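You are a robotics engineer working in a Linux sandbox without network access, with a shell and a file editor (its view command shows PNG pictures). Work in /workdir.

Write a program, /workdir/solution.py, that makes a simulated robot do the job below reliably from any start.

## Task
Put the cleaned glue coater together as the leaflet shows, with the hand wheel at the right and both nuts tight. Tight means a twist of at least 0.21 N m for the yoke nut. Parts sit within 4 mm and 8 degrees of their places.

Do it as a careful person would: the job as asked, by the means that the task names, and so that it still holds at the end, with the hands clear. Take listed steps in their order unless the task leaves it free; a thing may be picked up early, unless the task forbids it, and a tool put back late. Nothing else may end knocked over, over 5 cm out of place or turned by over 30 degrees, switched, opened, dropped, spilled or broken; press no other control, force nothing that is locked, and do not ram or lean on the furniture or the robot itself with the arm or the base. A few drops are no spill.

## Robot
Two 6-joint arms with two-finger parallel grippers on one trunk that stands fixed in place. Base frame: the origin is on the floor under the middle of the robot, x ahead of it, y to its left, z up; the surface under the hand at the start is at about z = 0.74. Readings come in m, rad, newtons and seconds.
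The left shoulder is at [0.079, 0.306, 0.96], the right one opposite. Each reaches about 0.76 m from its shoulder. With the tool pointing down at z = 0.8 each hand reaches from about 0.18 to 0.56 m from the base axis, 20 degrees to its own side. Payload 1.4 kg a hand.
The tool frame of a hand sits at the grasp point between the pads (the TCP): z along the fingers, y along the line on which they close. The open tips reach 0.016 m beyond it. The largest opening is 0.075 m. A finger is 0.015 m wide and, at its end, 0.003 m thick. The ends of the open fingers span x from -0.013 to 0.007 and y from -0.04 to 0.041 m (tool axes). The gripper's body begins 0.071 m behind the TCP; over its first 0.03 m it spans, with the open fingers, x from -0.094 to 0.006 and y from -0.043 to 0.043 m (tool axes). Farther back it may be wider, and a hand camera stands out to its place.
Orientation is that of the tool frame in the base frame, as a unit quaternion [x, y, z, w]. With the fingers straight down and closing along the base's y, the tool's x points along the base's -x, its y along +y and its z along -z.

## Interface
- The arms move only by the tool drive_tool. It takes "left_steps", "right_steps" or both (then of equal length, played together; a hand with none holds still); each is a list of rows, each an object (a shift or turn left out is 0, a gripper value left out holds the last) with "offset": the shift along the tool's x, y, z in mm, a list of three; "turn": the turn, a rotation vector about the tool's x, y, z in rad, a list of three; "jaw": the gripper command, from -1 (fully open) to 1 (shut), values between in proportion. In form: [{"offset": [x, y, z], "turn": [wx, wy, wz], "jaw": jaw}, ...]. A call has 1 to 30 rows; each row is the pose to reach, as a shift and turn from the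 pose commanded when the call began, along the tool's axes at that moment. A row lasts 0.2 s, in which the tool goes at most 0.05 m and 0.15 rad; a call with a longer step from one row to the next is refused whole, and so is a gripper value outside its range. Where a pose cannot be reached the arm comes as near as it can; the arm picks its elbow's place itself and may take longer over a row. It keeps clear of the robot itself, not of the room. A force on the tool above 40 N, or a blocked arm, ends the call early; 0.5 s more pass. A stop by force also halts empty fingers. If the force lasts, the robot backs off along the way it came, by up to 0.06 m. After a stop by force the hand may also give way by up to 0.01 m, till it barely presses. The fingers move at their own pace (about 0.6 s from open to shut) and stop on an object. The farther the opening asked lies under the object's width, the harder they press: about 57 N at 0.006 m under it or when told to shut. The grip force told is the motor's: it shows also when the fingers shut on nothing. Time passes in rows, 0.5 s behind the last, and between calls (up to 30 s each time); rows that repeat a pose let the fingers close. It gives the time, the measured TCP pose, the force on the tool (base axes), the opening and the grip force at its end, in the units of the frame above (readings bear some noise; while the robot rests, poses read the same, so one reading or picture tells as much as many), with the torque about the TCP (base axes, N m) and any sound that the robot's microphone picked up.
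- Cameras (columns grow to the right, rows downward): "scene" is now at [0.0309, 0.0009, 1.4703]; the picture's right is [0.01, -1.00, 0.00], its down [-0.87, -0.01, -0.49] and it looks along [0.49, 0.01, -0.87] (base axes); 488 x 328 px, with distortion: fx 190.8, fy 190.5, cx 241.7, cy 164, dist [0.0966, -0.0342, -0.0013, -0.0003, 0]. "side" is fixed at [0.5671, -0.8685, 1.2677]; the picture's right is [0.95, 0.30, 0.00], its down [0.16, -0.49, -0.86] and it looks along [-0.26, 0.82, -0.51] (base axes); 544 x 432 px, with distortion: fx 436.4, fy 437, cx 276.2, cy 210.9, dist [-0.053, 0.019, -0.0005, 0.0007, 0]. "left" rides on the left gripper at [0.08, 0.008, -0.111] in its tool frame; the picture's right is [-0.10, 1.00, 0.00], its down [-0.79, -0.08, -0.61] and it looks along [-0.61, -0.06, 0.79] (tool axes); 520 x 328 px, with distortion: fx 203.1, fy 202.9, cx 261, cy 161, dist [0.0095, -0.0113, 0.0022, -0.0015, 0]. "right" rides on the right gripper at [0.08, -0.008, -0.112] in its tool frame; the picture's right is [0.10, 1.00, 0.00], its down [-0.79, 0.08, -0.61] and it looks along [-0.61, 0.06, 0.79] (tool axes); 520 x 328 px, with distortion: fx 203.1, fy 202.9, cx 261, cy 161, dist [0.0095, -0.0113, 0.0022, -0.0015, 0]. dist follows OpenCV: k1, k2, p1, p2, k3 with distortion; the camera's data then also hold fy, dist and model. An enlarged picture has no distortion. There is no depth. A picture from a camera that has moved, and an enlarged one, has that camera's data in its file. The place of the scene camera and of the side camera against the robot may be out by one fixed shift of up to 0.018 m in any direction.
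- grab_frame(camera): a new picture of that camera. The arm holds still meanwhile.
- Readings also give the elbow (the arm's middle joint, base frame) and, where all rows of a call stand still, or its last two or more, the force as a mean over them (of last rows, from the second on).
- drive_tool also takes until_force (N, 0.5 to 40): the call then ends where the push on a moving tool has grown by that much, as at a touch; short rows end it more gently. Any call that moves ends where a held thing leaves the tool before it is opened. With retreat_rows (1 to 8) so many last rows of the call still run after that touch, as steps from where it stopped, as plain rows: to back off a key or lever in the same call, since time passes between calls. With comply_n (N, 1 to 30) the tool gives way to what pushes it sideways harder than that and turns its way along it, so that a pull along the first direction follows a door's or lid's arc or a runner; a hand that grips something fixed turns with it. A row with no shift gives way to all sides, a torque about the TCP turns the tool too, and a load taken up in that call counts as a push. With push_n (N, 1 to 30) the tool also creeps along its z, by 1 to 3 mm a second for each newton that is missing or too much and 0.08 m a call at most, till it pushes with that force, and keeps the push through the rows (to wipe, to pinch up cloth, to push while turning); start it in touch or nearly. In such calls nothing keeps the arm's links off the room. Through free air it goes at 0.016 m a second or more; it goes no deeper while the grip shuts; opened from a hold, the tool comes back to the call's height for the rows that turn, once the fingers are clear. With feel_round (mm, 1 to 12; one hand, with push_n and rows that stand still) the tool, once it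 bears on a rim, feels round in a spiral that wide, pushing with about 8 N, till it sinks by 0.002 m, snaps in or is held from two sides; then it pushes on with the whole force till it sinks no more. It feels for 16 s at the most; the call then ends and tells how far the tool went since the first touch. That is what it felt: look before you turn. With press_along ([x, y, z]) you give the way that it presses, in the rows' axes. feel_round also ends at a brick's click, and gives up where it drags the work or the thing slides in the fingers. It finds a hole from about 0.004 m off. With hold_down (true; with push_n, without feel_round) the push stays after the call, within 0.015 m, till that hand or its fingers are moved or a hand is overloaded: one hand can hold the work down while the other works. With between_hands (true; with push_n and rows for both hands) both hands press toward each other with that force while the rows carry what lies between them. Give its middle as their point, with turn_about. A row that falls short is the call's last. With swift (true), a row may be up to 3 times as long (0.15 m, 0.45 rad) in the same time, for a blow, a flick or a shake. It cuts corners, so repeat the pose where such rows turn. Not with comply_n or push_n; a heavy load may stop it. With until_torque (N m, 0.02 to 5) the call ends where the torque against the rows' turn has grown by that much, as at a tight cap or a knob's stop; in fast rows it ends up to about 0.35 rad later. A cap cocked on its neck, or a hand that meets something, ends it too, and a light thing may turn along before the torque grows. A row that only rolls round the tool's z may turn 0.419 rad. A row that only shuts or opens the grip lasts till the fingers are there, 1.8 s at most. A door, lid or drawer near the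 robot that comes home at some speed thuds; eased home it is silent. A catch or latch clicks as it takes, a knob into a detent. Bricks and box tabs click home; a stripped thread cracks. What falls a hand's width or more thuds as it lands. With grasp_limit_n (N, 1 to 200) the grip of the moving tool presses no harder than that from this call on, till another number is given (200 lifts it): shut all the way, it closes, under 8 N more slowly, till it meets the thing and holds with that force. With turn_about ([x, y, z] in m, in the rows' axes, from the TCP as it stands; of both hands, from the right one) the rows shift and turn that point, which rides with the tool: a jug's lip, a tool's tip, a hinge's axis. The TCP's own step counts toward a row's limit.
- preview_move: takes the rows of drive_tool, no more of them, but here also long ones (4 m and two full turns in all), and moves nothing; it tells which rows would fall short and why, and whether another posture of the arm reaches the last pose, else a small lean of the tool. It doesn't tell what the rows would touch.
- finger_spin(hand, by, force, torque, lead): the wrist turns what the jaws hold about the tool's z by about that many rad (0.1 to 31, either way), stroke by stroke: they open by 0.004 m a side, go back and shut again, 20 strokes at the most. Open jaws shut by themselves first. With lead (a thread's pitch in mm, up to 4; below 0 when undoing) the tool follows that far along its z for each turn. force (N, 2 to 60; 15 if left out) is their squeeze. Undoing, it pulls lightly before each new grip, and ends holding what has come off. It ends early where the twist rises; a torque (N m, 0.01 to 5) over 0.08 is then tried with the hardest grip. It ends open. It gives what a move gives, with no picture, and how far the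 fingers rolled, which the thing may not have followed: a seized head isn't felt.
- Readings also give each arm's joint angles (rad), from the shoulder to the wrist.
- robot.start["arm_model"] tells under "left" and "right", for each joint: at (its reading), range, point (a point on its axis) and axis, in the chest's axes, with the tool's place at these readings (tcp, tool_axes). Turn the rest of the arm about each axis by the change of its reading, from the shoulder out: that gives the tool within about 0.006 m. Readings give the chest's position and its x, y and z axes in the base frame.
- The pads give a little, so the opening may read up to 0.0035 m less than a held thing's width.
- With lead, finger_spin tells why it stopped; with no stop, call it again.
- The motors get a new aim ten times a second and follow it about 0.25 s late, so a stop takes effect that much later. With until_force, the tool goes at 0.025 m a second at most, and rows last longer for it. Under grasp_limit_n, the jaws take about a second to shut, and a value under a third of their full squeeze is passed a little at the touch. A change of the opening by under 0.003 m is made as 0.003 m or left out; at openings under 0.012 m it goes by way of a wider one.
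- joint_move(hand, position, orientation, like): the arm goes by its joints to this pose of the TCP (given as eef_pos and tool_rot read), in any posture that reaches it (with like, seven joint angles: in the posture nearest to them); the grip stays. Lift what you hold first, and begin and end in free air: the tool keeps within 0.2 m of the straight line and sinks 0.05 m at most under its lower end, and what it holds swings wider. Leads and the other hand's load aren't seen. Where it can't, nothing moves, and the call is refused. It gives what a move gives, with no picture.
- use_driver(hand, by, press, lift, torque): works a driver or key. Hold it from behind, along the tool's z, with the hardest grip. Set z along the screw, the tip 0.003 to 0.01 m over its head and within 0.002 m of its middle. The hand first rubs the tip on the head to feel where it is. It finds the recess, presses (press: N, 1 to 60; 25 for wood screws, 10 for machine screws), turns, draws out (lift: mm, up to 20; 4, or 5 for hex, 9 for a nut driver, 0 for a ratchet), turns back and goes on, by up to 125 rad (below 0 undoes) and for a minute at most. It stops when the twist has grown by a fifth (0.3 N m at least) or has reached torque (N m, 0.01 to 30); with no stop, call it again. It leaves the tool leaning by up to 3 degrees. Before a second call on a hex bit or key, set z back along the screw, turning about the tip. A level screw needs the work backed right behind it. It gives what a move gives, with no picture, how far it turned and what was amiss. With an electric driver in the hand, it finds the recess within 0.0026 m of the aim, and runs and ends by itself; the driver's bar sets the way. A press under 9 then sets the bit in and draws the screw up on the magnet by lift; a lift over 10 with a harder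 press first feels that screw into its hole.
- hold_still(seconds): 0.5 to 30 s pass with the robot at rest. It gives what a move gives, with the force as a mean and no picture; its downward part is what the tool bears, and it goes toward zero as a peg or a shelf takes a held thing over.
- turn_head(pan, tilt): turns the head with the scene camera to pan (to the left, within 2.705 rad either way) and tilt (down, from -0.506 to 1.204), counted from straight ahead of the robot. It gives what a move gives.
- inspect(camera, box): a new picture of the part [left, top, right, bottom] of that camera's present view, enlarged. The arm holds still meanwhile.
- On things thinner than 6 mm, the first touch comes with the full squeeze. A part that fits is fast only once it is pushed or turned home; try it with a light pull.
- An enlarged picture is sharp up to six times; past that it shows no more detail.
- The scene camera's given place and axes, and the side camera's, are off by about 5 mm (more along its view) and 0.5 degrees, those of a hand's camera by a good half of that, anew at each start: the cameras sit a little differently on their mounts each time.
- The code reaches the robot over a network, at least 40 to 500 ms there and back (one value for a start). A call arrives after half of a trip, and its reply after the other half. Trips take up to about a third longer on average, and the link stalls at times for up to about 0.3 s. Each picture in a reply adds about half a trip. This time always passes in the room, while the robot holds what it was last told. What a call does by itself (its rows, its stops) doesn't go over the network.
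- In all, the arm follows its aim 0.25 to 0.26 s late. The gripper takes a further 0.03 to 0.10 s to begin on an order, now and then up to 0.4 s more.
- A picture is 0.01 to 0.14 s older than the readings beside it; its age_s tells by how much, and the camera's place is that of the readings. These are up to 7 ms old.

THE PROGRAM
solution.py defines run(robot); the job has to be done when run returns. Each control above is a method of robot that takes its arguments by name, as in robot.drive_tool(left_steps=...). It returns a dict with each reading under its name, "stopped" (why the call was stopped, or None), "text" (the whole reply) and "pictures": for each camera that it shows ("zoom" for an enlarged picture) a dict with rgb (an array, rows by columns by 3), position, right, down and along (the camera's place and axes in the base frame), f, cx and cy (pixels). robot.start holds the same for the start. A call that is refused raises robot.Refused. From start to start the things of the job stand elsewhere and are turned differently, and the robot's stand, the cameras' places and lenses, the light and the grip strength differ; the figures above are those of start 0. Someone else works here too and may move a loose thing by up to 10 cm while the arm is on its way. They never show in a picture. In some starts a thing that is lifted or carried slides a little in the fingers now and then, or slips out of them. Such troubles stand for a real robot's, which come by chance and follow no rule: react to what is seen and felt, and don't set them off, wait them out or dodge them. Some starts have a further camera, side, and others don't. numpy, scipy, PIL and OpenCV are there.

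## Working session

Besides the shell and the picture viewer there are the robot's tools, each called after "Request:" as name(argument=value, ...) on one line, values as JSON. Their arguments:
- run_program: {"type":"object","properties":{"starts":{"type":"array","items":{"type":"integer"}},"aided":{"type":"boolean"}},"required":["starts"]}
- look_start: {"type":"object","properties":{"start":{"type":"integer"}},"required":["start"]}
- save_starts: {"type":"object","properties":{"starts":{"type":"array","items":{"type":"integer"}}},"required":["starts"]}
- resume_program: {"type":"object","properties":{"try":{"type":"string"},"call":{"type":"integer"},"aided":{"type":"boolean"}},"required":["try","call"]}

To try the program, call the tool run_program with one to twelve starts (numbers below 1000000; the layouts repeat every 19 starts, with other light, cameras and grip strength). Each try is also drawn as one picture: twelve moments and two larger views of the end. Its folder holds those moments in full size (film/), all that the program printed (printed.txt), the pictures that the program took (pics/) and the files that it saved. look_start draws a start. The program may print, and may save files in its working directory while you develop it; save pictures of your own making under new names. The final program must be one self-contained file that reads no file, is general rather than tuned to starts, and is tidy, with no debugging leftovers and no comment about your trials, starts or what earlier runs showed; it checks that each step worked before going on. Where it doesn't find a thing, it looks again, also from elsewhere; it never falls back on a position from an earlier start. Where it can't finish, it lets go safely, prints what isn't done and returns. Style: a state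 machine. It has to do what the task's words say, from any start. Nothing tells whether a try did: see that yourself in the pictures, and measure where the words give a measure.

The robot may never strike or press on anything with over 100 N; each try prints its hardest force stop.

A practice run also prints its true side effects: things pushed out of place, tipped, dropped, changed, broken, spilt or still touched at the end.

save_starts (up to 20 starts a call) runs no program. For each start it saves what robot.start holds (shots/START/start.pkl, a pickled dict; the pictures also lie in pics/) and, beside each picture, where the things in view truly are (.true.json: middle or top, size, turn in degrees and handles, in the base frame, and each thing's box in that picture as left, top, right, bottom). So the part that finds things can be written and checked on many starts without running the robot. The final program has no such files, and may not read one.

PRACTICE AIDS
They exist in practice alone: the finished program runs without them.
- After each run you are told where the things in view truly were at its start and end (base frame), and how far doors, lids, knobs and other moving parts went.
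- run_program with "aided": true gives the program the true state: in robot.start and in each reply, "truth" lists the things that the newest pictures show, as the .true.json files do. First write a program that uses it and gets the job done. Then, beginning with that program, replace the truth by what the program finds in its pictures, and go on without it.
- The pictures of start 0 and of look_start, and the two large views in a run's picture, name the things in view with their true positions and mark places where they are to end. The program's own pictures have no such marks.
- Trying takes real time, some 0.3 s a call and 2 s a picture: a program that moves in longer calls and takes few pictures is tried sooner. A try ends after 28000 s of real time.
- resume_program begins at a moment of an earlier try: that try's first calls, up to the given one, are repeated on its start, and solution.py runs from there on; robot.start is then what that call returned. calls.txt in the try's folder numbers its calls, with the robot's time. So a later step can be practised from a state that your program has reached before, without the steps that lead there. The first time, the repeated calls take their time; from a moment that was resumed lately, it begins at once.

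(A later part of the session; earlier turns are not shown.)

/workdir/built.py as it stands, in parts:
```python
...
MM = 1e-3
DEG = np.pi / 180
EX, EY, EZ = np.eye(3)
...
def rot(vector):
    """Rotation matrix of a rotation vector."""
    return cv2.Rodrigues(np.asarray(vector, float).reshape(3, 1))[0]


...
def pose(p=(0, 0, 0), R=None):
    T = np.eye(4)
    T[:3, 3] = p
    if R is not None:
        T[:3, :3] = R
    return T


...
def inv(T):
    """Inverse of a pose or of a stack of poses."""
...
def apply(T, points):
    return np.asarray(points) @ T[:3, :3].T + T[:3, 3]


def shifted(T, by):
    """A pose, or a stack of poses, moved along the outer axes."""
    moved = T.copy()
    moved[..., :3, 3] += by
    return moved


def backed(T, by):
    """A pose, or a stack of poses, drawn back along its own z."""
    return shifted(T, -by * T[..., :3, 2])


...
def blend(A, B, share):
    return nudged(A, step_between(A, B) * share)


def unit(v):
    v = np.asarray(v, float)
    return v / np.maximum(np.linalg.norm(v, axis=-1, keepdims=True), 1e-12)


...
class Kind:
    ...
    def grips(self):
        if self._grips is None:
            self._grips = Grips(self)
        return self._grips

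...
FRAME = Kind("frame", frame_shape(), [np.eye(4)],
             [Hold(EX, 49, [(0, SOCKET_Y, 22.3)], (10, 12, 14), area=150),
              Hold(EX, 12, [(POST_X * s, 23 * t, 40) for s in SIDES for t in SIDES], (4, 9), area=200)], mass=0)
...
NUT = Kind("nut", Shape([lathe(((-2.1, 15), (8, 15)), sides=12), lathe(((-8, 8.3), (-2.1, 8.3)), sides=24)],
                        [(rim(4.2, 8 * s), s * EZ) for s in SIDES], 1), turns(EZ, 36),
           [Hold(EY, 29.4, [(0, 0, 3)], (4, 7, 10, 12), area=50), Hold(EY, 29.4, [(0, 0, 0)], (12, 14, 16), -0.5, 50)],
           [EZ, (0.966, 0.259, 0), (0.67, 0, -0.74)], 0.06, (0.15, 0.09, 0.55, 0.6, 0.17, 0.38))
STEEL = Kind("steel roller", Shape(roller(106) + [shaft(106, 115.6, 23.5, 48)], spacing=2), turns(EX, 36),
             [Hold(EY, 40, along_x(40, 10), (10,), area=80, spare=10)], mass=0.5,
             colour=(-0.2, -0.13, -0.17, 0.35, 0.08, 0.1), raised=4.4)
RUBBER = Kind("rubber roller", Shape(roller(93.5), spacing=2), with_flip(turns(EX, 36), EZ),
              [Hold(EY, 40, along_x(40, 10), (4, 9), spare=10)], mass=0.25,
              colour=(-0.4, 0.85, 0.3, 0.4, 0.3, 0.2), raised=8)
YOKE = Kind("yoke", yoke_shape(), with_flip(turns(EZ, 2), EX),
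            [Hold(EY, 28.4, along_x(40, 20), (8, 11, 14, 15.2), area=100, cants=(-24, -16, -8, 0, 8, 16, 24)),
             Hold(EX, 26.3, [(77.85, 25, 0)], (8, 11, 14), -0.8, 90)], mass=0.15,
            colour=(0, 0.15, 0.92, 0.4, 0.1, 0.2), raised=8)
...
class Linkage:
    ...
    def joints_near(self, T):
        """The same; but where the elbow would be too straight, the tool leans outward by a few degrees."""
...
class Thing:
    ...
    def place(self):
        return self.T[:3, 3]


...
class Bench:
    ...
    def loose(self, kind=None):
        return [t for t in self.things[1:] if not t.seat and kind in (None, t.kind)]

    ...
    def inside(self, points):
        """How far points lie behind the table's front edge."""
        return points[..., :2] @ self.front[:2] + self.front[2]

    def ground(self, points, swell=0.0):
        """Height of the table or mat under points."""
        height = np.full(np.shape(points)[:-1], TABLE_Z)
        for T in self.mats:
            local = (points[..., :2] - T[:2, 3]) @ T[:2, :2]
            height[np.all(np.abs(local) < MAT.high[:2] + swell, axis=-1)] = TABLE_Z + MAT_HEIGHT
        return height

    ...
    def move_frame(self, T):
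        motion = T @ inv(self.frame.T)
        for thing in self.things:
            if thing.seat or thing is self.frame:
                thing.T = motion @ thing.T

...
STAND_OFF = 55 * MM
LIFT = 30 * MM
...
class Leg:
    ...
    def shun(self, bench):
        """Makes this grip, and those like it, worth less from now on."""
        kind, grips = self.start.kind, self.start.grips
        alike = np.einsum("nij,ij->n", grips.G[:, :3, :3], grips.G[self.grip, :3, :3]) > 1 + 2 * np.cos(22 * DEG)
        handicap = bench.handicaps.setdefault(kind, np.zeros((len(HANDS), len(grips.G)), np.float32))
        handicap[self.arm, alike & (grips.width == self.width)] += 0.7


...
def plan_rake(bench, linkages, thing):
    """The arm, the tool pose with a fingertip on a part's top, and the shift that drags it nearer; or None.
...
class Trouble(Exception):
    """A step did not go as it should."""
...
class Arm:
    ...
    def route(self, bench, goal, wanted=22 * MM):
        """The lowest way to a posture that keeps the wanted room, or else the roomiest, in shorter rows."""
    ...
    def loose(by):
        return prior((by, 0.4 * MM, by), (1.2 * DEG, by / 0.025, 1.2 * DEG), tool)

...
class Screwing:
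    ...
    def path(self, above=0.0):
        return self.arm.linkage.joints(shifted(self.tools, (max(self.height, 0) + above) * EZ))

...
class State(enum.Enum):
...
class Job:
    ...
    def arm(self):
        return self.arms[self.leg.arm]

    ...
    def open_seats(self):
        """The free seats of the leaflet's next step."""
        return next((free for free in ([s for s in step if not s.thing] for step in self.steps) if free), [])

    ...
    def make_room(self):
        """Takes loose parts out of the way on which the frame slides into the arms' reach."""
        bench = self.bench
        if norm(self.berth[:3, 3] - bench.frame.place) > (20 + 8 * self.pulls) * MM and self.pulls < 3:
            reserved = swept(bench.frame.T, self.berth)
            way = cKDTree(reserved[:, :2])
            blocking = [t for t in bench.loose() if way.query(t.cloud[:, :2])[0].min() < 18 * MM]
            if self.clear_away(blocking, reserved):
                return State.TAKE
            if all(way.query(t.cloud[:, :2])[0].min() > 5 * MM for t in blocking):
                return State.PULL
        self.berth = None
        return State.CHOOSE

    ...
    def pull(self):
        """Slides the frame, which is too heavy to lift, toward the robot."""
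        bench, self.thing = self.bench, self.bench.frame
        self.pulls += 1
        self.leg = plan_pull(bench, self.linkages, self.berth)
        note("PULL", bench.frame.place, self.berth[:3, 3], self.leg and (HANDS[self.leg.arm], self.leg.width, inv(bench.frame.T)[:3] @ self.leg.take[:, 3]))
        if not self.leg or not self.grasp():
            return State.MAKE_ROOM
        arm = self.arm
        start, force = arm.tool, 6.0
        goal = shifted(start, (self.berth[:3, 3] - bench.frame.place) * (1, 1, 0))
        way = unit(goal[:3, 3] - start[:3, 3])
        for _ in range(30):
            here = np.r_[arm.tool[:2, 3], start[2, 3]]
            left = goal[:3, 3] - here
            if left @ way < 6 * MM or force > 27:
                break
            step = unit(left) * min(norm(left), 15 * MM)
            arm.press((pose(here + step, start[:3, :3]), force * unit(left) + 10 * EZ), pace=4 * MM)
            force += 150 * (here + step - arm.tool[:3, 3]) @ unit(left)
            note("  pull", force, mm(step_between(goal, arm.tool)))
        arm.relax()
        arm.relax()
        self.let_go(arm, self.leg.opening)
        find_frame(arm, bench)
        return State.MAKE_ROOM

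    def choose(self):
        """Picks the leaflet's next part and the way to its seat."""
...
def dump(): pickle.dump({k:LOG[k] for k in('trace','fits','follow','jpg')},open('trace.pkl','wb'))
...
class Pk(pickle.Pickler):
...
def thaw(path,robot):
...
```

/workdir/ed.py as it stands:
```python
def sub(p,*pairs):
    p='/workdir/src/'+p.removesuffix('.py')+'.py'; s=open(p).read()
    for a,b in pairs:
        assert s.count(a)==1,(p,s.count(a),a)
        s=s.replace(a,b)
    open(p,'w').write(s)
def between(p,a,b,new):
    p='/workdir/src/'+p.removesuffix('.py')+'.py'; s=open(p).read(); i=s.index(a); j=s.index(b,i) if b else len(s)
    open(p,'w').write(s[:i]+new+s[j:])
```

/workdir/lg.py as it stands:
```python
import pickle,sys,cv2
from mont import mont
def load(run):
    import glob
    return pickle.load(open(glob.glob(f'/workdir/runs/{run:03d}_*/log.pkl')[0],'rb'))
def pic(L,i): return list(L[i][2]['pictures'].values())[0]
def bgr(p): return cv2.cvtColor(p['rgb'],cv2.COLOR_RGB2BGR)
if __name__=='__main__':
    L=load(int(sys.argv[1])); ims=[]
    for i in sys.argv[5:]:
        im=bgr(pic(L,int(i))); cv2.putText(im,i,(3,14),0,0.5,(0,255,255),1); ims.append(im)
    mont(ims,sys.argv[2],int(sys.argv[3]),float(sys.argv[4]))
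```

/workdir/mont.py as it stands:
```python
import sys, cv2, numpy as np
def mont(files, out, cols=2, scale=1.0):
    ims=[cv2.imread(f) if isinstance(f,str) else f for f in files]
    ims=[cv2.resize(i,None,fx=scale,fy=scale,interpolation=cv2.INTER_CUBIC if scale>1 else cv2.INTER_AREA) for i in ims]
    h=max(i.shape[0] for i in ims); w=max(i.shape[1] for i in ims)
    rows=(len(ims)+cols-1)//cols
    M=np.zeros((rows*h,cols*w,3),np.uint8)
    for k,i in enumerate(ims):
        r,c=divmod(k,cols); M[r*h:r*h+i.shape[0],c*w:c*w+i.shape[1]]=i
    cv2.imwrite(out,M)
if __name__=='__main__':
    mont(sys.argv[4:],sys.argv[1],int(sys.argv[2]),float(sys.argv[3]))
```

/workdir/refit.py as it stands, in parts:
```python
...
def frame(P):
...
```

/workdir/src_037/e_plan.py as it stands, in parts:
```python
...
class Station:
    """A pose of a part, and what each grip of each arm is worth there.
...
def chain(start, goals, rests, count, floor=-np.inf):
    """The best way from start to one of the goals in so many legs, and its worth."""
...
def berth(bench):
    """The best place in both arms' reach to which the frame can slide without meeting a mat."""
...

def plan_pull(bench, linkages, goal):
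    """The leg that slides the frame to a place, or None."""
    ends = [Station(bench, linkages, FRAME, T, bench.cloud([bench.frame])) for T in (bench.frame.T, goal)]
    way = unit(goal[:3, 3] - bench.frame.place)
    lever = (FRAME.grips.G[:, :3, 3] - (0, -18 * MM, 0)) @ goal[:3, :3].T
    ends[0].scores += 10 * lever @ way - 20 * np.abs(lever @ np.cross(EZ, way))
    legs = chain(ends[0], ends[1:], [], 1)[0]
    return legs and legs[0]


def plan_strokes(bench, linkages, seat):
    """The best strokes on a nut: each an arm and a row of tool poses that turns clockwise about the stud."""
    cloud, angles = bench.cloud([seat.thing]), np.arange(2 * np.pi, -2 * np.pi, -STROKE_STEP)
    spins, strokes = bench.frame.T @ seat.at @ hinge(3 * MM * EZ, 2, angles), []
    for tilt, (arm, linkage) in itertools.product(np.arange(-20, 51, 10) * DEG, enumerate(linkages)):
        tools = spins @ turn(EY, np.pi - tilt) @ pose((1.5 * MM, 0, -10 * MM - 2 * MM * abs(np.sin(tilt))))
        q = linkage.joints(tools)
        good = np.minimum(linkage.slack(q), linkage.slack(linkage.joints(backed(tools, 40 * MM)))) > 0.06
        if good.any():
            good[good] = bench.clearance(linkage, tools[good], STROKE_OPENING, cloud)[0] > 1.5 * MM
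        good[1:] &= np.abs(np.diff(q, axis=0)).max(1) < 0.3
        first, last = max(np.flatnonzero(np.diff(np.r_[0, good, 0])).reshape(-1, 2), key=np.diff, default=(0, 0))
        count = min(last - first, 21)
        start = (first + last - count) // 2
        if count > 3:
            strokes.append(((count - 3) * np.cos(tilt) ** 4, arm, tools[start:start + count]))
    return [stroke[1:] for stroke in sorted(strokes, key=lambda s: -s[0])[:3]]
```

```bash
cd /workdir; cat ed.py; cat > e1.py <<'E'
from ed import *
between('e_plan','def plan_pull(','def plan_strokes(','''def plan_pull(bench, linkages, goal):
    """The leg that slides the frame to a place, or as far toward it as one grip allows; or None."""
    T, cloud = bench.frame.T, bench.cloud([bench.frame])
    start, way = Station(bench, linkages, FRAME, T, cloud), unit(goal[:3, 3] - bench.frame.place)
    lever = (FRAME.grips.G[:, :3, 3] - (0, -18 * MM, 0)) @ goal[:3, :3].T
    start.scores += 10 * lever @ way - 20 * np.abs(lever @ np.cross(EZ, way))
    for share in (1, 0.92, 0.8, 0.65, 0.5, 0.35):
        legs = chain(start, [Station(bench, linkages, FRAME, blend(T, goal, share), cloud)], [], 1)[0]
        if legs:
            return legs[0]
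    return None


''')
sub('j_job',('goal = shifted(start, (self.berth[:3, 3] - bench.frame.place) * (1, 1, 0))','goal = shifted(start, (self.leg.goal.T[:3, 3] - bench.frame.place) * (1, 1, 0))'),
 ('(20 + 8 * self.pulls) * MM and self.pulls < 3','(20 + 8 * self.pulls) * MM and self.pulls < 4'))
E
python3 e1.py; grep -n "def plan_pull" -A16 src/e_plan.py; cat pans.py; ls shots; ls runs/*/ck_21.pkl | wc -l
```

```text
def sub(p,*pairs):
    p='/workdir/src/'+p.removesuffix('.py')+'.py'; s=open(p).read()
    for a,b in pairs:
        assert s.count(a)==1,(p,s.count(a),a)
        s=s.replace(a,b)
    open(p,'w').write(s)
def between(p,a,b,new):
    p='/workdir/src/'+p.removesuffix('.py')+'.py'; s=open(p).read(); i=s.index(a); j=s.index(b,i) if b else len(s)
    open(p,'w').write(s[:i]+new+s[j:])
361:def plan_pull(bench, linkages, goal):
362-    """The leg that slides the frame to a place, or as far toward it as one grip allows; or None."""
363-    T, cloud = bench.frame.T, bench.cloud([bench.frame])
364-    start, way = Station(bench, linkages, FRAME, T, cloud), unit(goal[:3, 3] - bench.frame.place)
365-    lever = (FRAME.grips.G[:, :3, 3] - (0, -18 * MM, 0)) @ goal[:3, :3].T
366-    start.scores += 10 * lever @ way - 20 * np.abs(lever @ np.cross(EZ, way))
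367-    for share in (1, 0.92, 0.8, 0.65, 0.5, 0.35):
368-        legs = chain(start, [Station(bench, linkages, FRAME, blend(T, goal, share), cloud)], [], 1)[0]
369-        if legs:
370-            return legs[0]
371-    return None
372-
373-
374-def plan_strokes(bench, linkages, seat):
375-    """The best strokes on a nut: each an arm and a row of tool poses that turns clockwise about the stud."""
376-    cloud, angles = bench.cloud([seat.thing]), np.arange(2 * np.pi, -2 * np.pi, -STROKE_STEP)
377-    spins, strokes = bench.frame.T @ seat.at @ hinge(3 * MM * EZ, 2, angles), []
from dev import *
def panos(pat='*'):
    seen={}
    for p in sorted(glob.glob(f'/workdir/runs/{pat}/pano.pkl')): seen[int(p.split('start')[1].split('/')[0])]=p
    for s,p in sorted(seen.items()):
        rgb,f,c,T,tr=pickle.load(open(p,'rb')); yield s,View(dict(rgb=rgb,f=f,cx=c[0],cy=c[1]),T),tr

def load_bench(s):
    things,mats,fx,front=pickle.load(open(f'/workdir/bench/{s}.pkl','rb')); K={k.name:k for k in KINDS.values()}
    b=Bench(Thing(FRAME,things[0][1])); b.things+=[Thing(K[n],T) for n,T in things[1:]]; b.mats,b.fixtures,b.front=mats,fx,front
    return b
def spot0(v):
    T=spot_frame(v,[(FRAME.shape,ALONE)])
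    if T is None: return None
    v.correct(level(T)@inv(T)); return level(T)
0
1
10
11
12
13
14
15
16
17
18
2
3
4
5
6
7
8
9
43
```

```bash
cd /workdir; cat > ideal.py <<'E'
from dev import *
import time,re,os,builtins
def first_ck(run):
    for l in open(run+'/notes.txt'):
        m=re.match(r'(\d+) STATE MAKE_ROOM',l)
        if m: return f'{run}/ck_{m[1]}.pkl'
CK={}
for run in sorted(glob.glob('runs/03[237]_*')):
    p=first_ck(run)
    if p and os.path.exists(p): CK.setdefault(int(run.split('start')[1])%19,[]).append(p)
def play(path,seed):
    rng=np.random.default_rng(seed)
    job,state,n=thaw(path,None); b=job.bench; out=[]
    M=pose(np.r_[rng.normal(0,7e-3,2),0],rot(EZ*rng.normal(0,0.7*DEG)))
    for t in b.things: t.T=M@t.T
    b.mats=[M@T for T in b.mats]; b.fixtures=apply(M,b.fixtures); b.stands=[(s,M@T) for s,T in b.stands]
    for l in job.linkages: l.error=l.error*0.3+rng.normal(0,0.8,len(l.error))*l.SPREAD
    job.berth=berth(b); state=State.MAKE_ROOM
    movers=[t for t in b.loose() if t.kind not in (STEEL,RUBBER,YOKE)]
    t=movers[rng.integers(len(movers))]
    for _ in range(40):
        a=rng.uniform(0,6.28); T=shifted(t.T,rng.uniform(0.04,0.1)*np.array([np.cos(a),np.sin(a),0])); P=apply(T,t.kind.cloud)
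        g=b.ground(P)
        if np.ptp(g)==0 and b.inside(P).min()>0.01 and cKDTree(b.cloud([t])).query(P)[0].min()>0.012:
            t.T=shifted(T,(g[0]-P[:,2].min())*EZ); out.append(f'moved:{t.kind.name[:4]}{t.place[:2].round(2)}'); break
    for _ in range(120):
        try:
            if state is State.MAKE_ROOM: state=job.make_room()
            elif state is State.PULL:
                job.pulls+=1; leg=plan_pull(b,job.linkages,job.berth)
                if leg: b.move_frame(shifted(leg.goal.T,np.r_[rng.normal(0,4e-3,2),0])); out.append(f'pull{b.frame.place[:2].round(2)}')
                else: out.append('**NOPULL**')
                state=State.MAKE_ROOM
            elif state is State.CHOOSE: state=job.choose()
            elif state is State.INSPECT: job.thing.inspected=True; state=State.CHOOSE
            elif state is State.RAKE:
                w=plan_rake(b,job.linkages,job.thing)
                if not w: raise Trouble('norake')
                job.thing.T=shifted(job.thing.T,w[2]); out.append('rake'); state=State.CHOOSE
            elif state is State.TAKE:
                leg,t=job.leg,job.thing; arm=job.arm; arm.q=arm.PARKED.copy(); arm.held=None; arm.opening=arm.gap=leg.opening
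                try:
                    arm.route(b,arm.linkage.joints_near(backed(leg.take,STAND_OFF)))
                    arm.held,arm.grip,arm.gap=t,inv(leg.take)@t.T,leg.width
                    arm.q=arm.linkage.joints_near(shifted(leg.take,leg.start.lift*EZ))
                    arm.route(b,arm.linkage.joints_near(shifted(leg.leave,(leg.goal.seat.clear if isinstance(leg.goal,SeatStation) else LIFT)*EZ)))
                except NoWay:
                    out.append(f'*noway:{t.kind.name[:4]}:{bool(arm.held)}*'); arm.held=None; leg.shun(b); job.detours+=1; state=State.CHOOSE; continue
                arm.held=None
                t.T=leg.leave@inv(leg.take)@t.T; t.inspected=False
                if isinstance(leg.goal,SeatStation):
                    s=leg.goal.seat; t.T=b.frame.T@s.at; t.seat,s.thing,job.detours=s,t,0; out.append(t.kind.name[:2])
                    if t.kind is NUT: job.slack_nuts=[s]
                else:
                    t.T=shifted(t.T,np.r_[rng.normal(0,1e-3,2),0]); job.detours+=1; out.append(t.kind.name[:2]+'>')
                state=State.CHOOSE
            elif state is State.SCREW:
                st=plan_strokes(b,job.linkages,job.slack_nuts.pop(0)); out.append(f'({len(st[0][1])})' if st else '**NOSTROKE**'); state=State.CHOOSE
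            elif state is State.CHECK: raise Trouble('check')
            else: break
        except Trouble as e:
            out.append(f'**FAIL {e} {job.thing.place.round(3)}**'); 
            Pk(open(f'/tmp/fail_{seed}.pkl','wb')).dump((job,'CHOOSE',0)); break
    if job.open_seats(): out.append('**UNDONE**')
    return ' '.join(out)
if __name__=='__main__':
    for seed in map(int,sys.argv[1:]):
        lay=seed%19
        if lay not in CK: print(seed,'no layout',lay); continue
        p=CK[lay][(seed//19)%len(CK[lay])]; t0=time.time()
        print(seed,lay,play(p,seed),round(time.time()-t0),flush=True)
E
export OMP_NUM_THREADS=1; (timeout 560 python3 ideal.py $(seq 0 2 37) > /tmp/d1 2>&1 & timeout 560 python3 ideal.py $(seq 1 2 37) > /tmp/d2 2>&1; wait); cat /tmp/d1 /tmp/d2
```

```text
0 0 moved:uppe[ 0.4  -0.22] pull[ 0.41 -0.  ] tr lo lo st mi mi ru up up sl sl yo nu (21) nu (21) fe 26
2 2 pull[0.39 0.03] tr lo lo> lo> lo st mi mi ru up up sl sl yo nu (21) nu (21) fe 66
4 4 moved:feed[0.34 0.34] pull[0.4  0.09] tr lo lo st mi mi ru up up> up sl sl yo nu (20) nu (21) fe 40
6 6 moved:nut[ 0.57 -0.17] pull[0.43 0.03] tr lo lo> lo st mi mi ru up up sl sl yo nu (21) nu (17) fe 19
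8 8 moved:lowe[ 0.4  -0.14] pull[ 0.47 -0.02] tr lo lo st mi mi> mi ru up up sl sl yo nu (15) nu (21) fe 39
/workdir/built.py:2868: RuntimeWarning: invalid value encountered in arccos
  note("PLAN", self.thing.kind.name, len(legs), HANDS[self.leg.arm], self.leg.width * 1000, worth, np.degrees(np.arccos(-self.leg.take[2, 2])), np.degrees(np.arccos(-self.leg.leave[2, 2])))
10 10 moved:nut[ 0.75 -0.24] pull[0.4  0.04] tr lo lo st mi mi ru up up sl sl> sl> sl yo nu (21) nu (21) fe 67
12 12 moved:midd[ 0.36 -0.09] fe> mi> pull[0.4  0.04] tr lo lo st mi mi ru up up sl sl yo nu (21) nu (21) fe> fe 32
14 14 moved:uppe[ 0.48 -0.36] fe> pull[0.4  0.04] tr lo lo st mi mi ru up up> up sl sl yo nu (21) rake nu (15) fe> fe 55
16 16 moved:midd[ 0.44 -0.53] pull[0.48 0.02] tr lo lo> lo st mi mi> mi> mi ru up up> up sl sl> sl yo nu (21) rake nu (15) fe 60
18 18 moved:nut[ 0.64 -0.21] fe> pull[0.4  0.04] tr lo lo st mi mi ru up up sl sl yo nu (21) nu (21) fe 24
20 1 moved:lowe[ 0.47 -0.07] pull[0.39 0.1 ] tr lo lo st mi mi ru up up sl sl> sl yo nu (21) rake nu (21) fe 44
Traceback (most recent call last):
  File "/workdir/ideal.py", line 34, in play
    elif state is State.CHOOSE: state=job.choose()
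                                      ~~~~~~~~~~^^
  File "/workdir/built.py", line 2858, in choose
    raise Lost(f"no {seats[0].kind.name} is in sight")
dev.Lost: no trough is in sight

During handling of the above exception, another exception occurred:

Traceback (most recent call last):
  File "/workdir/ideal.py", line 71, in <module>
    print(seed,lay,play(p,seed),round(time.time()-t0),flush=True)
                   ~~~~^^^^^^^^
  File "/workdir/ideal.py", line 62, in play
    out.append(f'**FAIL {e} {job.thing.place.round(3)}**');
                             ^^^^^^^^^^^^^^^
AttributeError: 'NoneType' object has no attribute 'place'
1 1 moved:trou[0.32 0.65] pull[0.39 0.09] tr lo lo> lo st mi mi> mi ru up up> up sl sl> sl yo nu (19) rake nu (21) fe 49
Traceback (most recent call last):
  File "/workdir/ideal.py", line 34, in play
    elif state is State.CHOOSE: state=job.choose()
                                      ~~~~~~~~~~^^
  File "/workdir/built.py", line 2858, in choose
    raise Lost(f"no {seats[0].kind.name} is in sight")
dev.Lost: no trough is in sight

During handling of the above exception, another exception occurred:

Traceback (most recent call last):
  File "/workdir/ideal.py", line 71, in <module>
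    print(seed,lay,play(p,seed),round(time.time()-t0),flush=True)
                   ~~~~^^^^^^^^
  File "/workdir/ideal.py", line 62, in play
    out.append(f'**FAIL {e} {job.thing.place.round(3)}**');
                             ^^^^^^^^^^^^^^^
AttributeError: 'NoneType' object has no attribute 'place'
```

```bash
cd /workdir; sed -i 's/    if p and os.path.exists(p): CK/    if p and os.path.exists(p) and len(thaw(p,None)[0].bench.things)==16: CK/' ideal.py; export OMP_NUM_THREADS=1; (nohup python3 ideal.py $(seq 22 2 75) > /tmp/d1 2>&1 &) ; (nohup python3 ideal.py $(seq 3 2 75) > /tmp/d2 2>&1 &) ; cat src/a_geom.py; sed -n 1,147p src/b_parts.py; sed -n 238,305p src/b_parts.py
```

```text
"""Puts the glue coater together as its leaflet shows.

Every part is known by its shape alone.  The head camera finds the parts, a
hand's camera measures each one before it is gripped and again, against the
frame, before it is fitted.  A state machine takes the leaflet's steps in
order and checks each of them in a picture.
"""
import copy
import enum
import itertools
import types

import cv2
import numpy as np
from scipy.spatial import ConvexHull, cKDTree
from scipy.spatial.transform import Rotation

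MM = 1e-3
DEG = np.pi / 180
EX, EY, EZ = np.eye(3)


# ---------------------------------------------------------------- poses

def rot(vector):
    """Rotation matrix of a rotation vector."""
    return cv2.Rodrigues(np.asarray(vector, float).reshape(3, 1))[0]


def rotvec(matrix):
    return Rotation.from_matrix(matrix[:3, :3]).as_rotvec()


def angle_between(A, B):
    """Angle by which the axes of two poses differ."""
    trace = np.sum(A[:3, :3] * B[:3, :3])
    return float(np.arccos(np.clip((trace - 1) / 2, -1, 1)))


def pose(p=(0, 0, 0), R=None):
    T = np.eye(4)
    T[:3, 3] = p
    if R is not None:
        T[:3, :3] = R
    return T


def turn(axis, angle):
    return pose(R=rot(np.asarray(axis, float) * angle))


def hinge(at, axis, angles):
    """Poses at a point, turned about the axis with this index by each of the angles."""
    T = np.broadcast_to(pose(at), np.shape(angles) + (4, 4)).copy()
    i, j = (axis + 1) % 3, (axis + 2) % 3
    T[..., i, i] = T[..., j, j] = np.cos(angles)
    T[..., j, i], T[..., i, j] = np.sin(angles), -np.sin(angles)
    return T


def inv(T):
    """Inverse of a pose or of a stack of poses."""
    back = np.zeros_like(T)
    back[..., :3, :3] = np.swapaxes(T[..., :3, :3], -1, -2)
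    back[..., :3, 3] = -np.einsum("...ji,...j->...i", T[..., :3, :3], T[..., :3, 3])
    back[..., 3, 3] = 1
    return back


def apply(T, points):
    return np.asarray(points) @ T[:3, :3].T + T[:3, 3]


def shifted(T, by):
    """A pose, or a stack of poses, moved along the outer axes."""
    moved = T.copy()
    moved[..., :3, 3] += by
    return moved


def backed(T, by):
    """A pose, or a stack of poses, drawn back along its own z."""
    return shifted(T, -by * T[..., :3, 2])


def about(point, R):
    """The motion that turns space about a point."""
    return pose(point - R @ point, R)


def nudged(T, step):
    """The pose moved by a shift and a turn about its origin (outer axes)."""
    return pose(T[:3, 3] + step[:3], rot(step[3:]) @ T[:3, :3])


def step_between(A, B):
    """The shift and turn that nudge A into B."""
    return np.r_[B[:3, 3] - A[:3, 3], rotvec(B[:3, :3] @ A[:3, :3].T)]


def blend(A, B, share):
    return nudged(A, step_between(A, B) * share)


def unit(v):
    v = np.asarray(v, float)
    return v / np.maximum(np.linalg.norm(v, axis=-1, keepdims=True), 1e-12)


def norm(v):
    return float(np.linalg.norm(v))


def yaw_of(T):
    return float(np.arctan2(T[1, 0], T[0, 0]))


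def swing(a, b):
    """The shortest rotation that takes direction a to direction b."""
    a, b = unit(a), unit(b)
    axis = np.cross(a, b)
    if norm(axis) < 1e-9:
        axis = np.cross(a, EX if abs(a[0]) < 0.9 else EY) * 1e-9
    return rot(unit(axis * 1e9) * np.arctan2(norm(axis), a @ b))


# ---------------------------------------------------------------- shapes

def box(x0, x1, y0, y1, z0, z1):
    """Corners of a box (all shapes are given in mm)."""
    return np.array(list(itertools.product((x0, x1), (y0, y1), (z0, z1))), float)


def ring(radius, sides=32):
    a = np.arange(sides) * 2 * np.pi / sides
    return radius * np.c_[np.cos(a), np.sin(a)]


def lathe(profile, at=(0, 0), sides=32):
    """Corners of a convex turned piece along z; profile: (z, radius) pairs."""
    return np.vstack([np.c_[ring(r, sides) + at, np.full(sides, z)] for z, r in profile])


def shaft(x0, x1, radius, sides=32):
    """Corners of a cylinder along x."""
    return lathe(((x0, radius), (x1, radius)), sides=sides)[:, [2, 0, 1]]


def slab(levels):
    """Corners of a piece with oblong sections; levels: (z, x0, x1, y0, y1)."""
    return np.array([(x, y, z) for z, *ends in levels for x in ends[:2] for y in ends[2:]], float)


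def rim(radius, z, at=(0, 0)):
    """The upper or lower edge of a hole along z, as a closed line."""
    return np.c_[ring(radius, 24) + at, np.full(24, z)]


class Shape:
    """A solid made of convex pieces, with points spread along its edges."""

    def __init__(self, pieces, lines=(), spacing=1.5, rounding=0.0):
        self.pieces = [np.asarray(p, float) * MM for p in pieces]
        self.spacing = spacing * MM
        faces, edges = zip(*(self._hull(p) for p in self.pieces))
        self.planes = np.vstack(faces)
        self.first = np.cumsum([0] + [len(f) for f in faces[:-1]])
        self.corners = np.vstack(self.pieces)
        self.low, self.high = self.corners.min(0), self.corners.max(0)
        self.radius = float(np.linalg.norm(self.corners, axis=1).max())
        radii = np.broadcast_to(rounding, len(edges)) * MM
        rows = [self._outer(self._spread(e), k, radii[k]) for k, e in enumerate(edges)]
        for points, normal in lines:
            points = np.asarray(points, float) * MM
            ends = np.roll(points, -1, 0)
            rows.append(self._spread([(a, b, normal, normal) for a, b in zip(points, ends)]))
        rows = np.vstack(rows)
        self.points, self.tangents = rows[:, 0:3], rows[:, 3:6]
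        self.left, self.right, self.length = rows[:, 6:9], rows[:, 9:12], rows[:, 12]
        self.smooth, self.rounding = rows[:, 13] > 0, rows[:, 14]

    @staticmethod
    def _hull(corners):
        hull = ConvexHull(corners)
        planes = hull.equations
        key = planes * (1, 1, 1, 100)
        label = (np.abs(key[:, None] - key[None]).max(2) < 1e-4).argmax(1)
        edges = []
        for i, near in enumerate(hull.neighbors):
            for k, j in enumerate(near):
                if i < j and label[i] != label[j]:
                    a, b = corners[np.delete(hull.simplices[i], k)]
                    edges.append((a, b, planes[i, :3], planes[j, :3]))
        return planes[np.unique(label)], edges

    def _spread(self, edges):
        rows = []
        for a, b, left, right in edges:
            length = norm(b - a)
            count = max(1, round(length / self.spacing))
            along = (np.arange(count)[:, None] + 0.5) / count
            smooth = 0.86 < np.dot(left, right) < 1 - 1e-9
            rest = np.r_[(b - a) / length, left, right, length / count, smooth, 0]
            rows.append(np.c_[a + along * (b - a), np.tile(rest, (count, 1))])
        return np.vstack(rows)

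    def _outer(self, rows, piece, rounding):
        """Drops edge points that lie in the solid or on a seam of two pieces."""
        u = rows[:, 6:9]
        v = np.cross(rows[:, 3:6], u)
        a = (np.arange(24)[:, None, None] + 0.5) * np.pi / 12
        around = rows[:, :3] + 0.3 * MM * (np.cos(a) * u + np.sin(a) * v)
        inside = (self._depths(around.reshape(-1, 3)) < 1e-7).reshape(24, len(rows), -1)
        own, every = inside[:, :, piece].sum(0), inside.any(2).sum(0)
        seam = (every > own) & ((every >= 11) & (every <= 14) | (rows[:, 13] > 0))
        rows[:, 14] = rounding * (every == own) * (np.abs(np.sum(u * rows[:, 9:12], 1)) < 0.1)
        return rows[(every < 23) & ~seam]

    def _depths(self, points):
        return np.vstack([np.maximum.reduceat(some @ self.planes[:, :3].T + self.planes[:, 3], self.first, axis=1)
                          for some in np.array_split(points, len(points) // 4000 + 1)])

    def clearance(self, points):
        """How far points lie outside the solid, at least (below 0: inside)."""
        return self._depths(points).min(1)

    def skin(self, spacing):
        """Points spread over the surface, the edges included."""
        points = []
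        for corners in self.pieces:
            for triangle in corners[ConvexHull(corners).simplices]:
                sides = np.linalg.norm(np.roll(triangle, 1, 0) - np.roll(triangle, 2, 0), axis=1)
                a, b, c = np.roll(triangle, -sides.argmax(), 0)
                u, v = np.meshgrid(*(np.linspace(0, 1, int(2 * norm(p - a) / spacing) + 2) for p in (b, c)))
                within = u + v <= 1 + 1e-9
                points.append(a + np.outer(u[within], b - a) + np.outer(v[within], c - a))
        points = np.vstack(points)
        points = points[np.argsort(-self._depths(points).min(1).round(4), kind="stable")]
        points = np.vstack([self.points[~self.smooth], points[self.clearance(points) > -0.5 * MM]])
        return points[np.unique(np.floor(points / spacing + 0.37), axis=0, return_index=True)[1]]

    def hides(self, points, eye, swell=-0.15 * MM):
        """Which points the solid hides from an eye."""
        if not len(points):
            return np.zeros(0, bool)
        start = (points @ self.planes[:, :3].T + (self.planes[:, 3] - swell)).astype(np.float32)
        end = (self.planes[:, :3] @ eye + self.planes[:, 3] - swell).astype(np.float32)
        with np.errstate(divide="ignore", invalid="ignore"):
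            cross = start / (start - end)
        enter = np.where(start > 0, np.where(end > 0, 2, cross), 0)
        leave = np.where((end > 0) & (start <= 0), cross, 1)
        enter = np.maximum.reduceat(enter, self.first, axis=1)
        leave = np.minimum.reduceat(leave, self.first, axis=1)
        return (enter < leave).any(1)

    def seen_from(self, eye, most=None):
        """The edge points that an eye sees: index, place, length and whether on an outline."""
        ray = eye - self.points
        a = np.einsum("ij,ij->i", ray, self.left) > 0
        b = np.einsum("ij,ij->i", ray, self.right) > 0
        index = np.flatnonzero(np.where(self.smooth, a != b, a | b))
        weight = self.length[index]
        if most and len(index) > most:
            total = np.cumsum(weight)
            marks = (np.arange(most) + 0.5) * total[-1] / most
            chosen, counts = np.unique(np.searchsorted(total, marks), return_counts=True)
            index, weight = index[chosen], counts * total[-1] / most
        free = ~self.hides(self.points[index], eye)
        index, outline = index[free], (a != b)[index[free]]
        corner = self.left[index] + self.right[index]
        graze = unit(np.cross(ray[index], self.tangents[index]))
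        graze *= np.sign(np.sum(graze * corner, 1, keepdims=True))
        bulge = np.where(outline[:, None], graze, unit(corner))
        points = self.points[index] + self.rounding[index, None] * (bulge - corner)
        return index, points, weight[free], outline


# ---------------------------------------------------------------- the gripper

TIP = 16 * MM
WIDEST = 75 * MM
FINGER_LEVELS = ((16, -6, 5.5, 0.2, 2.9), (-9.4, -24.8, 5.5, 0.3, 7.2), (-34, -47.2, 6, 2, 16.6),
                 (-52, -74, 7, 2, 25), (-56, -95, 7, 2, 26), (-71, -95, 7, 0, 27))
FINGER = [slab(FINGER_LEVELS[k:k + 2]) for k in range(5)]
PALM = [box(-85, 0, -43, 43, -71, -61), box(-96, 8, -45, 45, -90, -71),
        box(-96, -70, -19, 19, -116, -90), box(-20, 80, -14, 14, -132, -116),
        lathe(((-195, 32), (-90, 32)), (-44, 0), 12),
        np.array([(87 + x, y, -122 + z) for x, z in ring(20, 4) for y in (-23, 23)])]
FINGER_ENDS = {s: Shape([p * (1, s, 1) for p in FINGER[:2]], spacing=1) for s in (-1, 1)}
FINGER_SCREENS = {s: Shape([p * (1, s, 1) for p in FINGER], spacing=50) for s in (-1, 1)}
PALM_SCREEN = Shape(PALM[:2], spacing=50)


class Field:
    """How far each point round a solid lies from it, looked up in a grid."""

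    FAR = 25 * MM

    def __init__(self, pieces, cell):
        self.cell = cell
        corners = np.vstack(pieces) * MM
        self.low = corners.min(0) - self.FAR
        size = np.ceil((corners.max(0) + self.FAR - self.low) / cell).astype(int)
        self.grid = np.full(size, self.FAR, np.float32)
        for piece in pieces:
            solid = Shape([piece], spacing=50)
            first = ((solid.low - self.FAR - self.low) / cell).astype(int)
            last = np.minimum(((solid.high + self.FAR - self.low) / cell).astype(int), size)
            x, y, z = np.ix_(*(self.low[k] + (np.arange(first[k], last[k]) + 0.5) * cell for k in range(3)))
            part = self.grid[tuple(map(slice, first, last))]
            beyond = np.maximum(np.maximum(abs(x - np.clip(x, solid.low[0], solid.high[0])),
                                           abs(y - np.clip(y, solid.low[1], solid.high[1]))),
                                abs(z - np.clip(z, solid.low[2], solid.high[2])))
            beyond[beyond == 0] = -1
            for a, b, c, d in solid.planes:
                np.maximum(beyond, a * x + b * y + c * z + d, out=beyond)
            np.minimum(part, beyond, out=part)
        self.grid[[0, -1]] = self.grid[:, [0, -1]] = self.grid[:, :, [0, -1]] = self.FAR

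    def __call__(self, x, y, z):
        index = [np.clip(((v - low) / self.cell).astype(np.int32), 0, n - 1)
                 for v, low, n in zip((x, y, z), self.low, self.grid.shape)]
        return self.grid[index[0], index[1], index[2]]


FINGER_FIELD, PALM_FIELD = Field(FINGER, 1 * MM), Field(PALM, 2 * MM)
FINGER_CORNERS, PALM_CORNERS = np.vstack(FINGER) * MM, np.vstack(PALM) * MM


def gripper_clearance(tools, gaps, points):
    """For each tool pose and opening, how far the gripper stays from the points."""
    gaps = np.broadcast_to(gaps, len(tools))
    least = np.full(len(tools), Field.FAR)
    chunk = max(1, 400000 // max(len(points), 1))
    for k in range(0, len(tools) if len(points) else 0, chunk):
        back = inv(tools[k:k + chunk]).astype(np.float32)
        x, y, z = np.moveaxis(back[:, :3, :3] @ points.T.astype(np.float32) + back[:, :3, 3:], 1, 0)
        finger = FINGER_FIELD(x, np.abs(y) - gaps[k:k + chunk, None].astype(np.float32) / 2, z)
        least[k:k + chunk] = np.minimum(finger, PALM_FIELD(x, y, z)).min(1)
    return least


def gripper_corners(tools, gaps):
    """The corners of the gripper for each tool pose and opening."""
    half = np.broadcast_to(gaps, len(tools))[:, None, None] / 2 * EY
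    fingers = FINGER_CORNERS + half
    local = np.concatenate([fingers, fingers * (1, -1, 1), PALM_CORNERS + 0 * half], 1)
    return local @ np.swapaxes(tools[:, :3, :3], 1, 2) + tools[:, None, :3, 3]


def gripper_screens(tool, gap, swell=1.2 * MM):
    """The gripper as something that hides things from a camera."""
    fingers = [(FINGER_SCREENS[s], tool @ pose(s * gap / 2 * EY), swell) for s in (-1, 1)]
    return fingers + [(PALM_SCREEN, tool, swell)]


# ---------------------------------------------------------------- the parts
# Each part has the frame's axes when it is in place: x along the rollers
# toward the hand wheel, y toward the back, z up.

SIDES = (-1, 1)
POST_X, STUD_Y, POST_TOP, STUD_TOP, SOCKET_Y, SOCKET_TOP = 78, 22, 124, 149.8, -54, 28.3


def frame_shape():
    rounded, sharp = [box(-100, 100, -80.3, 44.2, 2.9, 14.5)], []
    for s in SIDES:
        rounded.append(box(72 * s, 84 * s, -32, 32, 14.5, 28.2))
        for t in SIDES:
            rounded.append(box(72 * s, 84 * s, 12.2 * t, 32 * t, 28.2, POST_TOP))
            radius, top = (3.85, STUD_TOP) if s == t else (3.55, 136)
            sharp.append(lathe(((POST_TOP, radius), (top - 2, radius), (top, 2.5)),
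                               (POST_X * s, STUD_Y * t), 20))
        sharp += [box(-30, 30, 30 * s, 31.5 * s, 14.5, 18.7), box(60.5 * s, 61.8 * s, -14.5, 14.5, 14.5, 18.7),
                  box(20.3 * s, 24.5 * s, SOCKET_Y - 16.6, SOCKET_Y + 16.6, 14.5, SOCKET_TOP),
                  box(-20.3, 20.3, SOCKET_Y + 12.4 * s, SOCKET_Y + 16.6 * s, 14.5, SOCKET_TOP)]
    return Shape(rounded + sharp, spacing=2, rounding=[1.8] * len(rounded) + [0] * len(sharp))


def grooved(solid_z, groove_z, radius=5.4):
    """A bearing's body between two levels, with a half-round groove at the second."""
    a = np.linspace(-np.pi / 2, np.pi / 2, 7)
    y, z = radius * np.sin(a), groove_z + np.sign(solid_z - groove_z) * radius * np.cos(a)
    return [box(-10, 10, radius * s, 11.7 * s, solid_z, groove_z) for s in SIDES] + [
        np.array([(x, y[k], level) for x in (-10, 10) for k in (i, i + 1) for level in (solid_z, z[k])])
        for i in range(6)]


def flanges(z0, z1):
    return [box(6.65 * s, 10 * s, 11.7 * t, 16 * t, z0, z1) for s in SIDES for t in SIDES]


def roller(right_end):
    return ([shaft(-51.5, 51.5, 20, 48), shaft(-93.5, -66.7, 5, 20), shaft(66.7, right_end, 5, 20)]
            + [shaft(51.5 * s, 66.7 * s, 7.45, 20) for s in SIDES])


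def trough_shape():
    def outline(inset, z):
        bend = (55.2, 24.5) + ring(3.3 - inset, 8)[:3]
        flat = np.vstack([bend, bend[::-1] * (-1, 1), -bend, bend[::-1] * (1, -1)])
        return np.c_[flat, np.full(len(flat), z)]

    loops = [outline(inset, z) for inset in (0, 1.25) for z in (-9.6, 11)]
    walls = [np.vstack([loop[[k - 1, k]] for loop in loops]) for k in range(12)]
    return Shape([np.vstack([outline(0, -10.6), loops[0]])] + walls, spacing=2)


def yoke_shape():
    holes = [(rim(4.4, 4 * u, (POST_X * s, STUD_Y * t)), u * EZ) for s in SIDES for t in SIDES for u in SIDES]
    ends = [box(64.7 * s, 91 * s, -34, 34, -4, 4) for s in SIDES]
    return Shape([box(-64.7, 64.7, -14.2, 14.2, -4, 4)] + ends, holes)


def turns(axis, count):
    return [turn(axis, 2 * np.pi * k / count) for k in range(count)]


def with_flip(alike, axis):
    return alike + [S @ turn(axis, np.pi) for S in alike]


           [EZ, (0.966, 0.259, 0), (0.67, 0, -0.74)], 0.06, (0.15, 0.09, 0.55, 0.6, 0.17, 0.38))
STEEL = Kind("steel roller", Shape(roller(106) + [shaft(106, 115.6, 23.5, 48)], spacing=2), turns(EX, 36),
             [Hold(EY, 40, along_x(40, 10), (10,), area=80, spare=10)], mass=0.5,
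             colour=(-0.2, -0.13, -0.17, 0.35, 0.08, 0.1), raised=4.4)
RUBBER = Kind("rubber roller", Shape(roller(93.5), spacing=2), with_flip(turns(EX, 36), EZ),
              [Hold(EY, 40, along_x(40, 10), (4, 9), spare=10)], mass=0.25,
              colour=(-0.4, 0.85, 0.3, 0.4, 0.3, 0.2), raised=8)
YOKE = Kind("yoke", yoke_shape(), with_flip(turns(EZ, 2), EX),
            [Hold(EY, 28.4, along_x(40, 20), (8, 11, 14, 15.2), area=100, cants=(-24, -16, -8, 0, 8, 16, 24)),
             Hold(EX, 26.3, [(77.85, 25, 0)], (8, 11, 14), -0.8, 90)], mass=0.15,
            colour=(0, 0.15, 0.92, 0.4, 0.1, 0.2), raised=8)
FEED = Kind("feed table", Shape([box(-50, 50, -22, 22, 21.1, 24.5), box(-19.8, 19.8, -11.8, 11.8, -24.5, 21.1)],
                                spacing=2), turns(EZ, 2),
            [Hold(EY, 44, along_x(30, 15, z=22.8), (3, 7, 10), -0.2, 50, (-16, -8, 0, 8, 16)),
             Hold(EX, 39.6, [(0, 0, z) for z in (-12, -3, 6, 13)], (6, 11), area=150),
             Hold(EY, 23.6, [(8, 0, z) for z in (-12, -3, 6)], (6, 11), area=150),
             Hold(EZ, 3.4, [(38, -14, 22.8), (38, 14, 22.8), (38, 0, 22.8)], (6,), -0.8, 150)],
            [EZ, (0.835, 0, -0.55), (0, 0.976, -0.218)], 0.1, (0.15, -0.14, -0.17, 0.35, 0.08, 0.11))
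LARGE_PARTS, SMALL_PARTS = (RUBBER, YOKE, STEEL, TROUGH, FEED), (SLEEVE, MIDDLE, UPPER, NUT, LOWER)
FORKS = Shape([box(73 * s, 83 * s, -14, 14, -28, 6) for s in SIDES], spacing=4)
STANDS = {STEEL: FORKS, RUBBER: FORKS, YOKE: Shape([box(-60, 60, -8, 8, -12, -4)], spacing=4)}


class Grips:
    """All ways to hold a kind of part: tool poses in the part's axes, and their worth."""

    def __init__(self, kind):
        found = [self._on(kind, hold) for hold in kind.holds]
        G, width, spare, worth = (np.concatenate(column) for column in zip(*found))
        probe = np.sin(np.arange(16.0)).reshape(4, 4) * (1, 1, 1, 30)
        marks = np.einsum("sij,njk,ik->sn", kind.alike, G, probe).min(0)
        keep = np.unique(marks.round(6), return_index=True)[1]
        keep = keep[gripper_clearance(G[keep], width[keep] + 8 * MM, kind.cloud) > 2.4 * MM]
        self.G, self.width, self.worth = G[keep], width[keep], worth[keep]
        self.opening = np.minimum(self.width + 2 * spare[keep], WIDEST)

    @staticmethod
    def _on(kind, hold):
        u, v = np.roll(hold.axis, 1), np.roll(hold.axis, 2)
        steps = np.arange(-26, 26.1, 1.3) * MM
        a = np.arange(72)[:, None] * 5 * DEG
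        rows = []
        for anchor, sign, cant in itertools.product(hold.anchors, SIDES, hold.cants):
            face = anchor + (steps[:, None, None] * u + steps[:, None] * v).reshape(-1, 3)
            for side in SIDES:
                face = face[kind.shape.clearance(face + side * (hold.width / 2 - 0.6 * MM) * hold.axis) <= 0]
            z = np.cos(a) * u + np.sin(a) * v
            y = np.tile(sign * hold.axis, (len(z), 1))
            axes = np.stack([np.cross(y, z), y, z], 2)
            sunk = hold.width / 2 * abs(np.tan(cant))
            for depth in hold.depths:
                local = (face - anchor) @ axes + (-1.5 * MM, 0, depth)
                behind = TIP - local[..., 2]
                pad = ((behind > 0.5 * MM) & (behind < 28 * MM) & (local[..., 0] < 5.5 * MM)
                       & (local[..., 0] > -6 * MM - 0.73 * behind))
                count = pad.sum(1)
                middle = (pad @ face) / np.maximum(count, 1)[:, None]
                lever = np.linalg.norm(np.cross(middle, hold.axis), axis=1)
                cover = np.minimum(count * (1.3 * MM) ** 2 / hold.area, 1)
                worth = (hold.worth - 2 * (1 - cover) - lever * (10 + 60 * kind.mass)
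                         - (0.3 + 1.5 * abs(cant)) * (cant != 0))
                G = np.tile(np.eye(4), (len(z), 1, 1))
                G[:, :3, :3] = rot(cant * EX) @ axes
                G[:, :3, 3] = anchor - G[:, :3, :3] @ (-1.5 * MM, 0, depth - sunk)
                good = (cover > 0.45) & ((cant == 0) | (np.abs(z[:, 0]) < 0.8))
                rows.append((G[good], worth[good]))
        G, worth = (np.concatenate(column) for column in zip(*rows))
        return G, np.full(len(G), hold.width), np.full(len(G), hold.spare), worth
```

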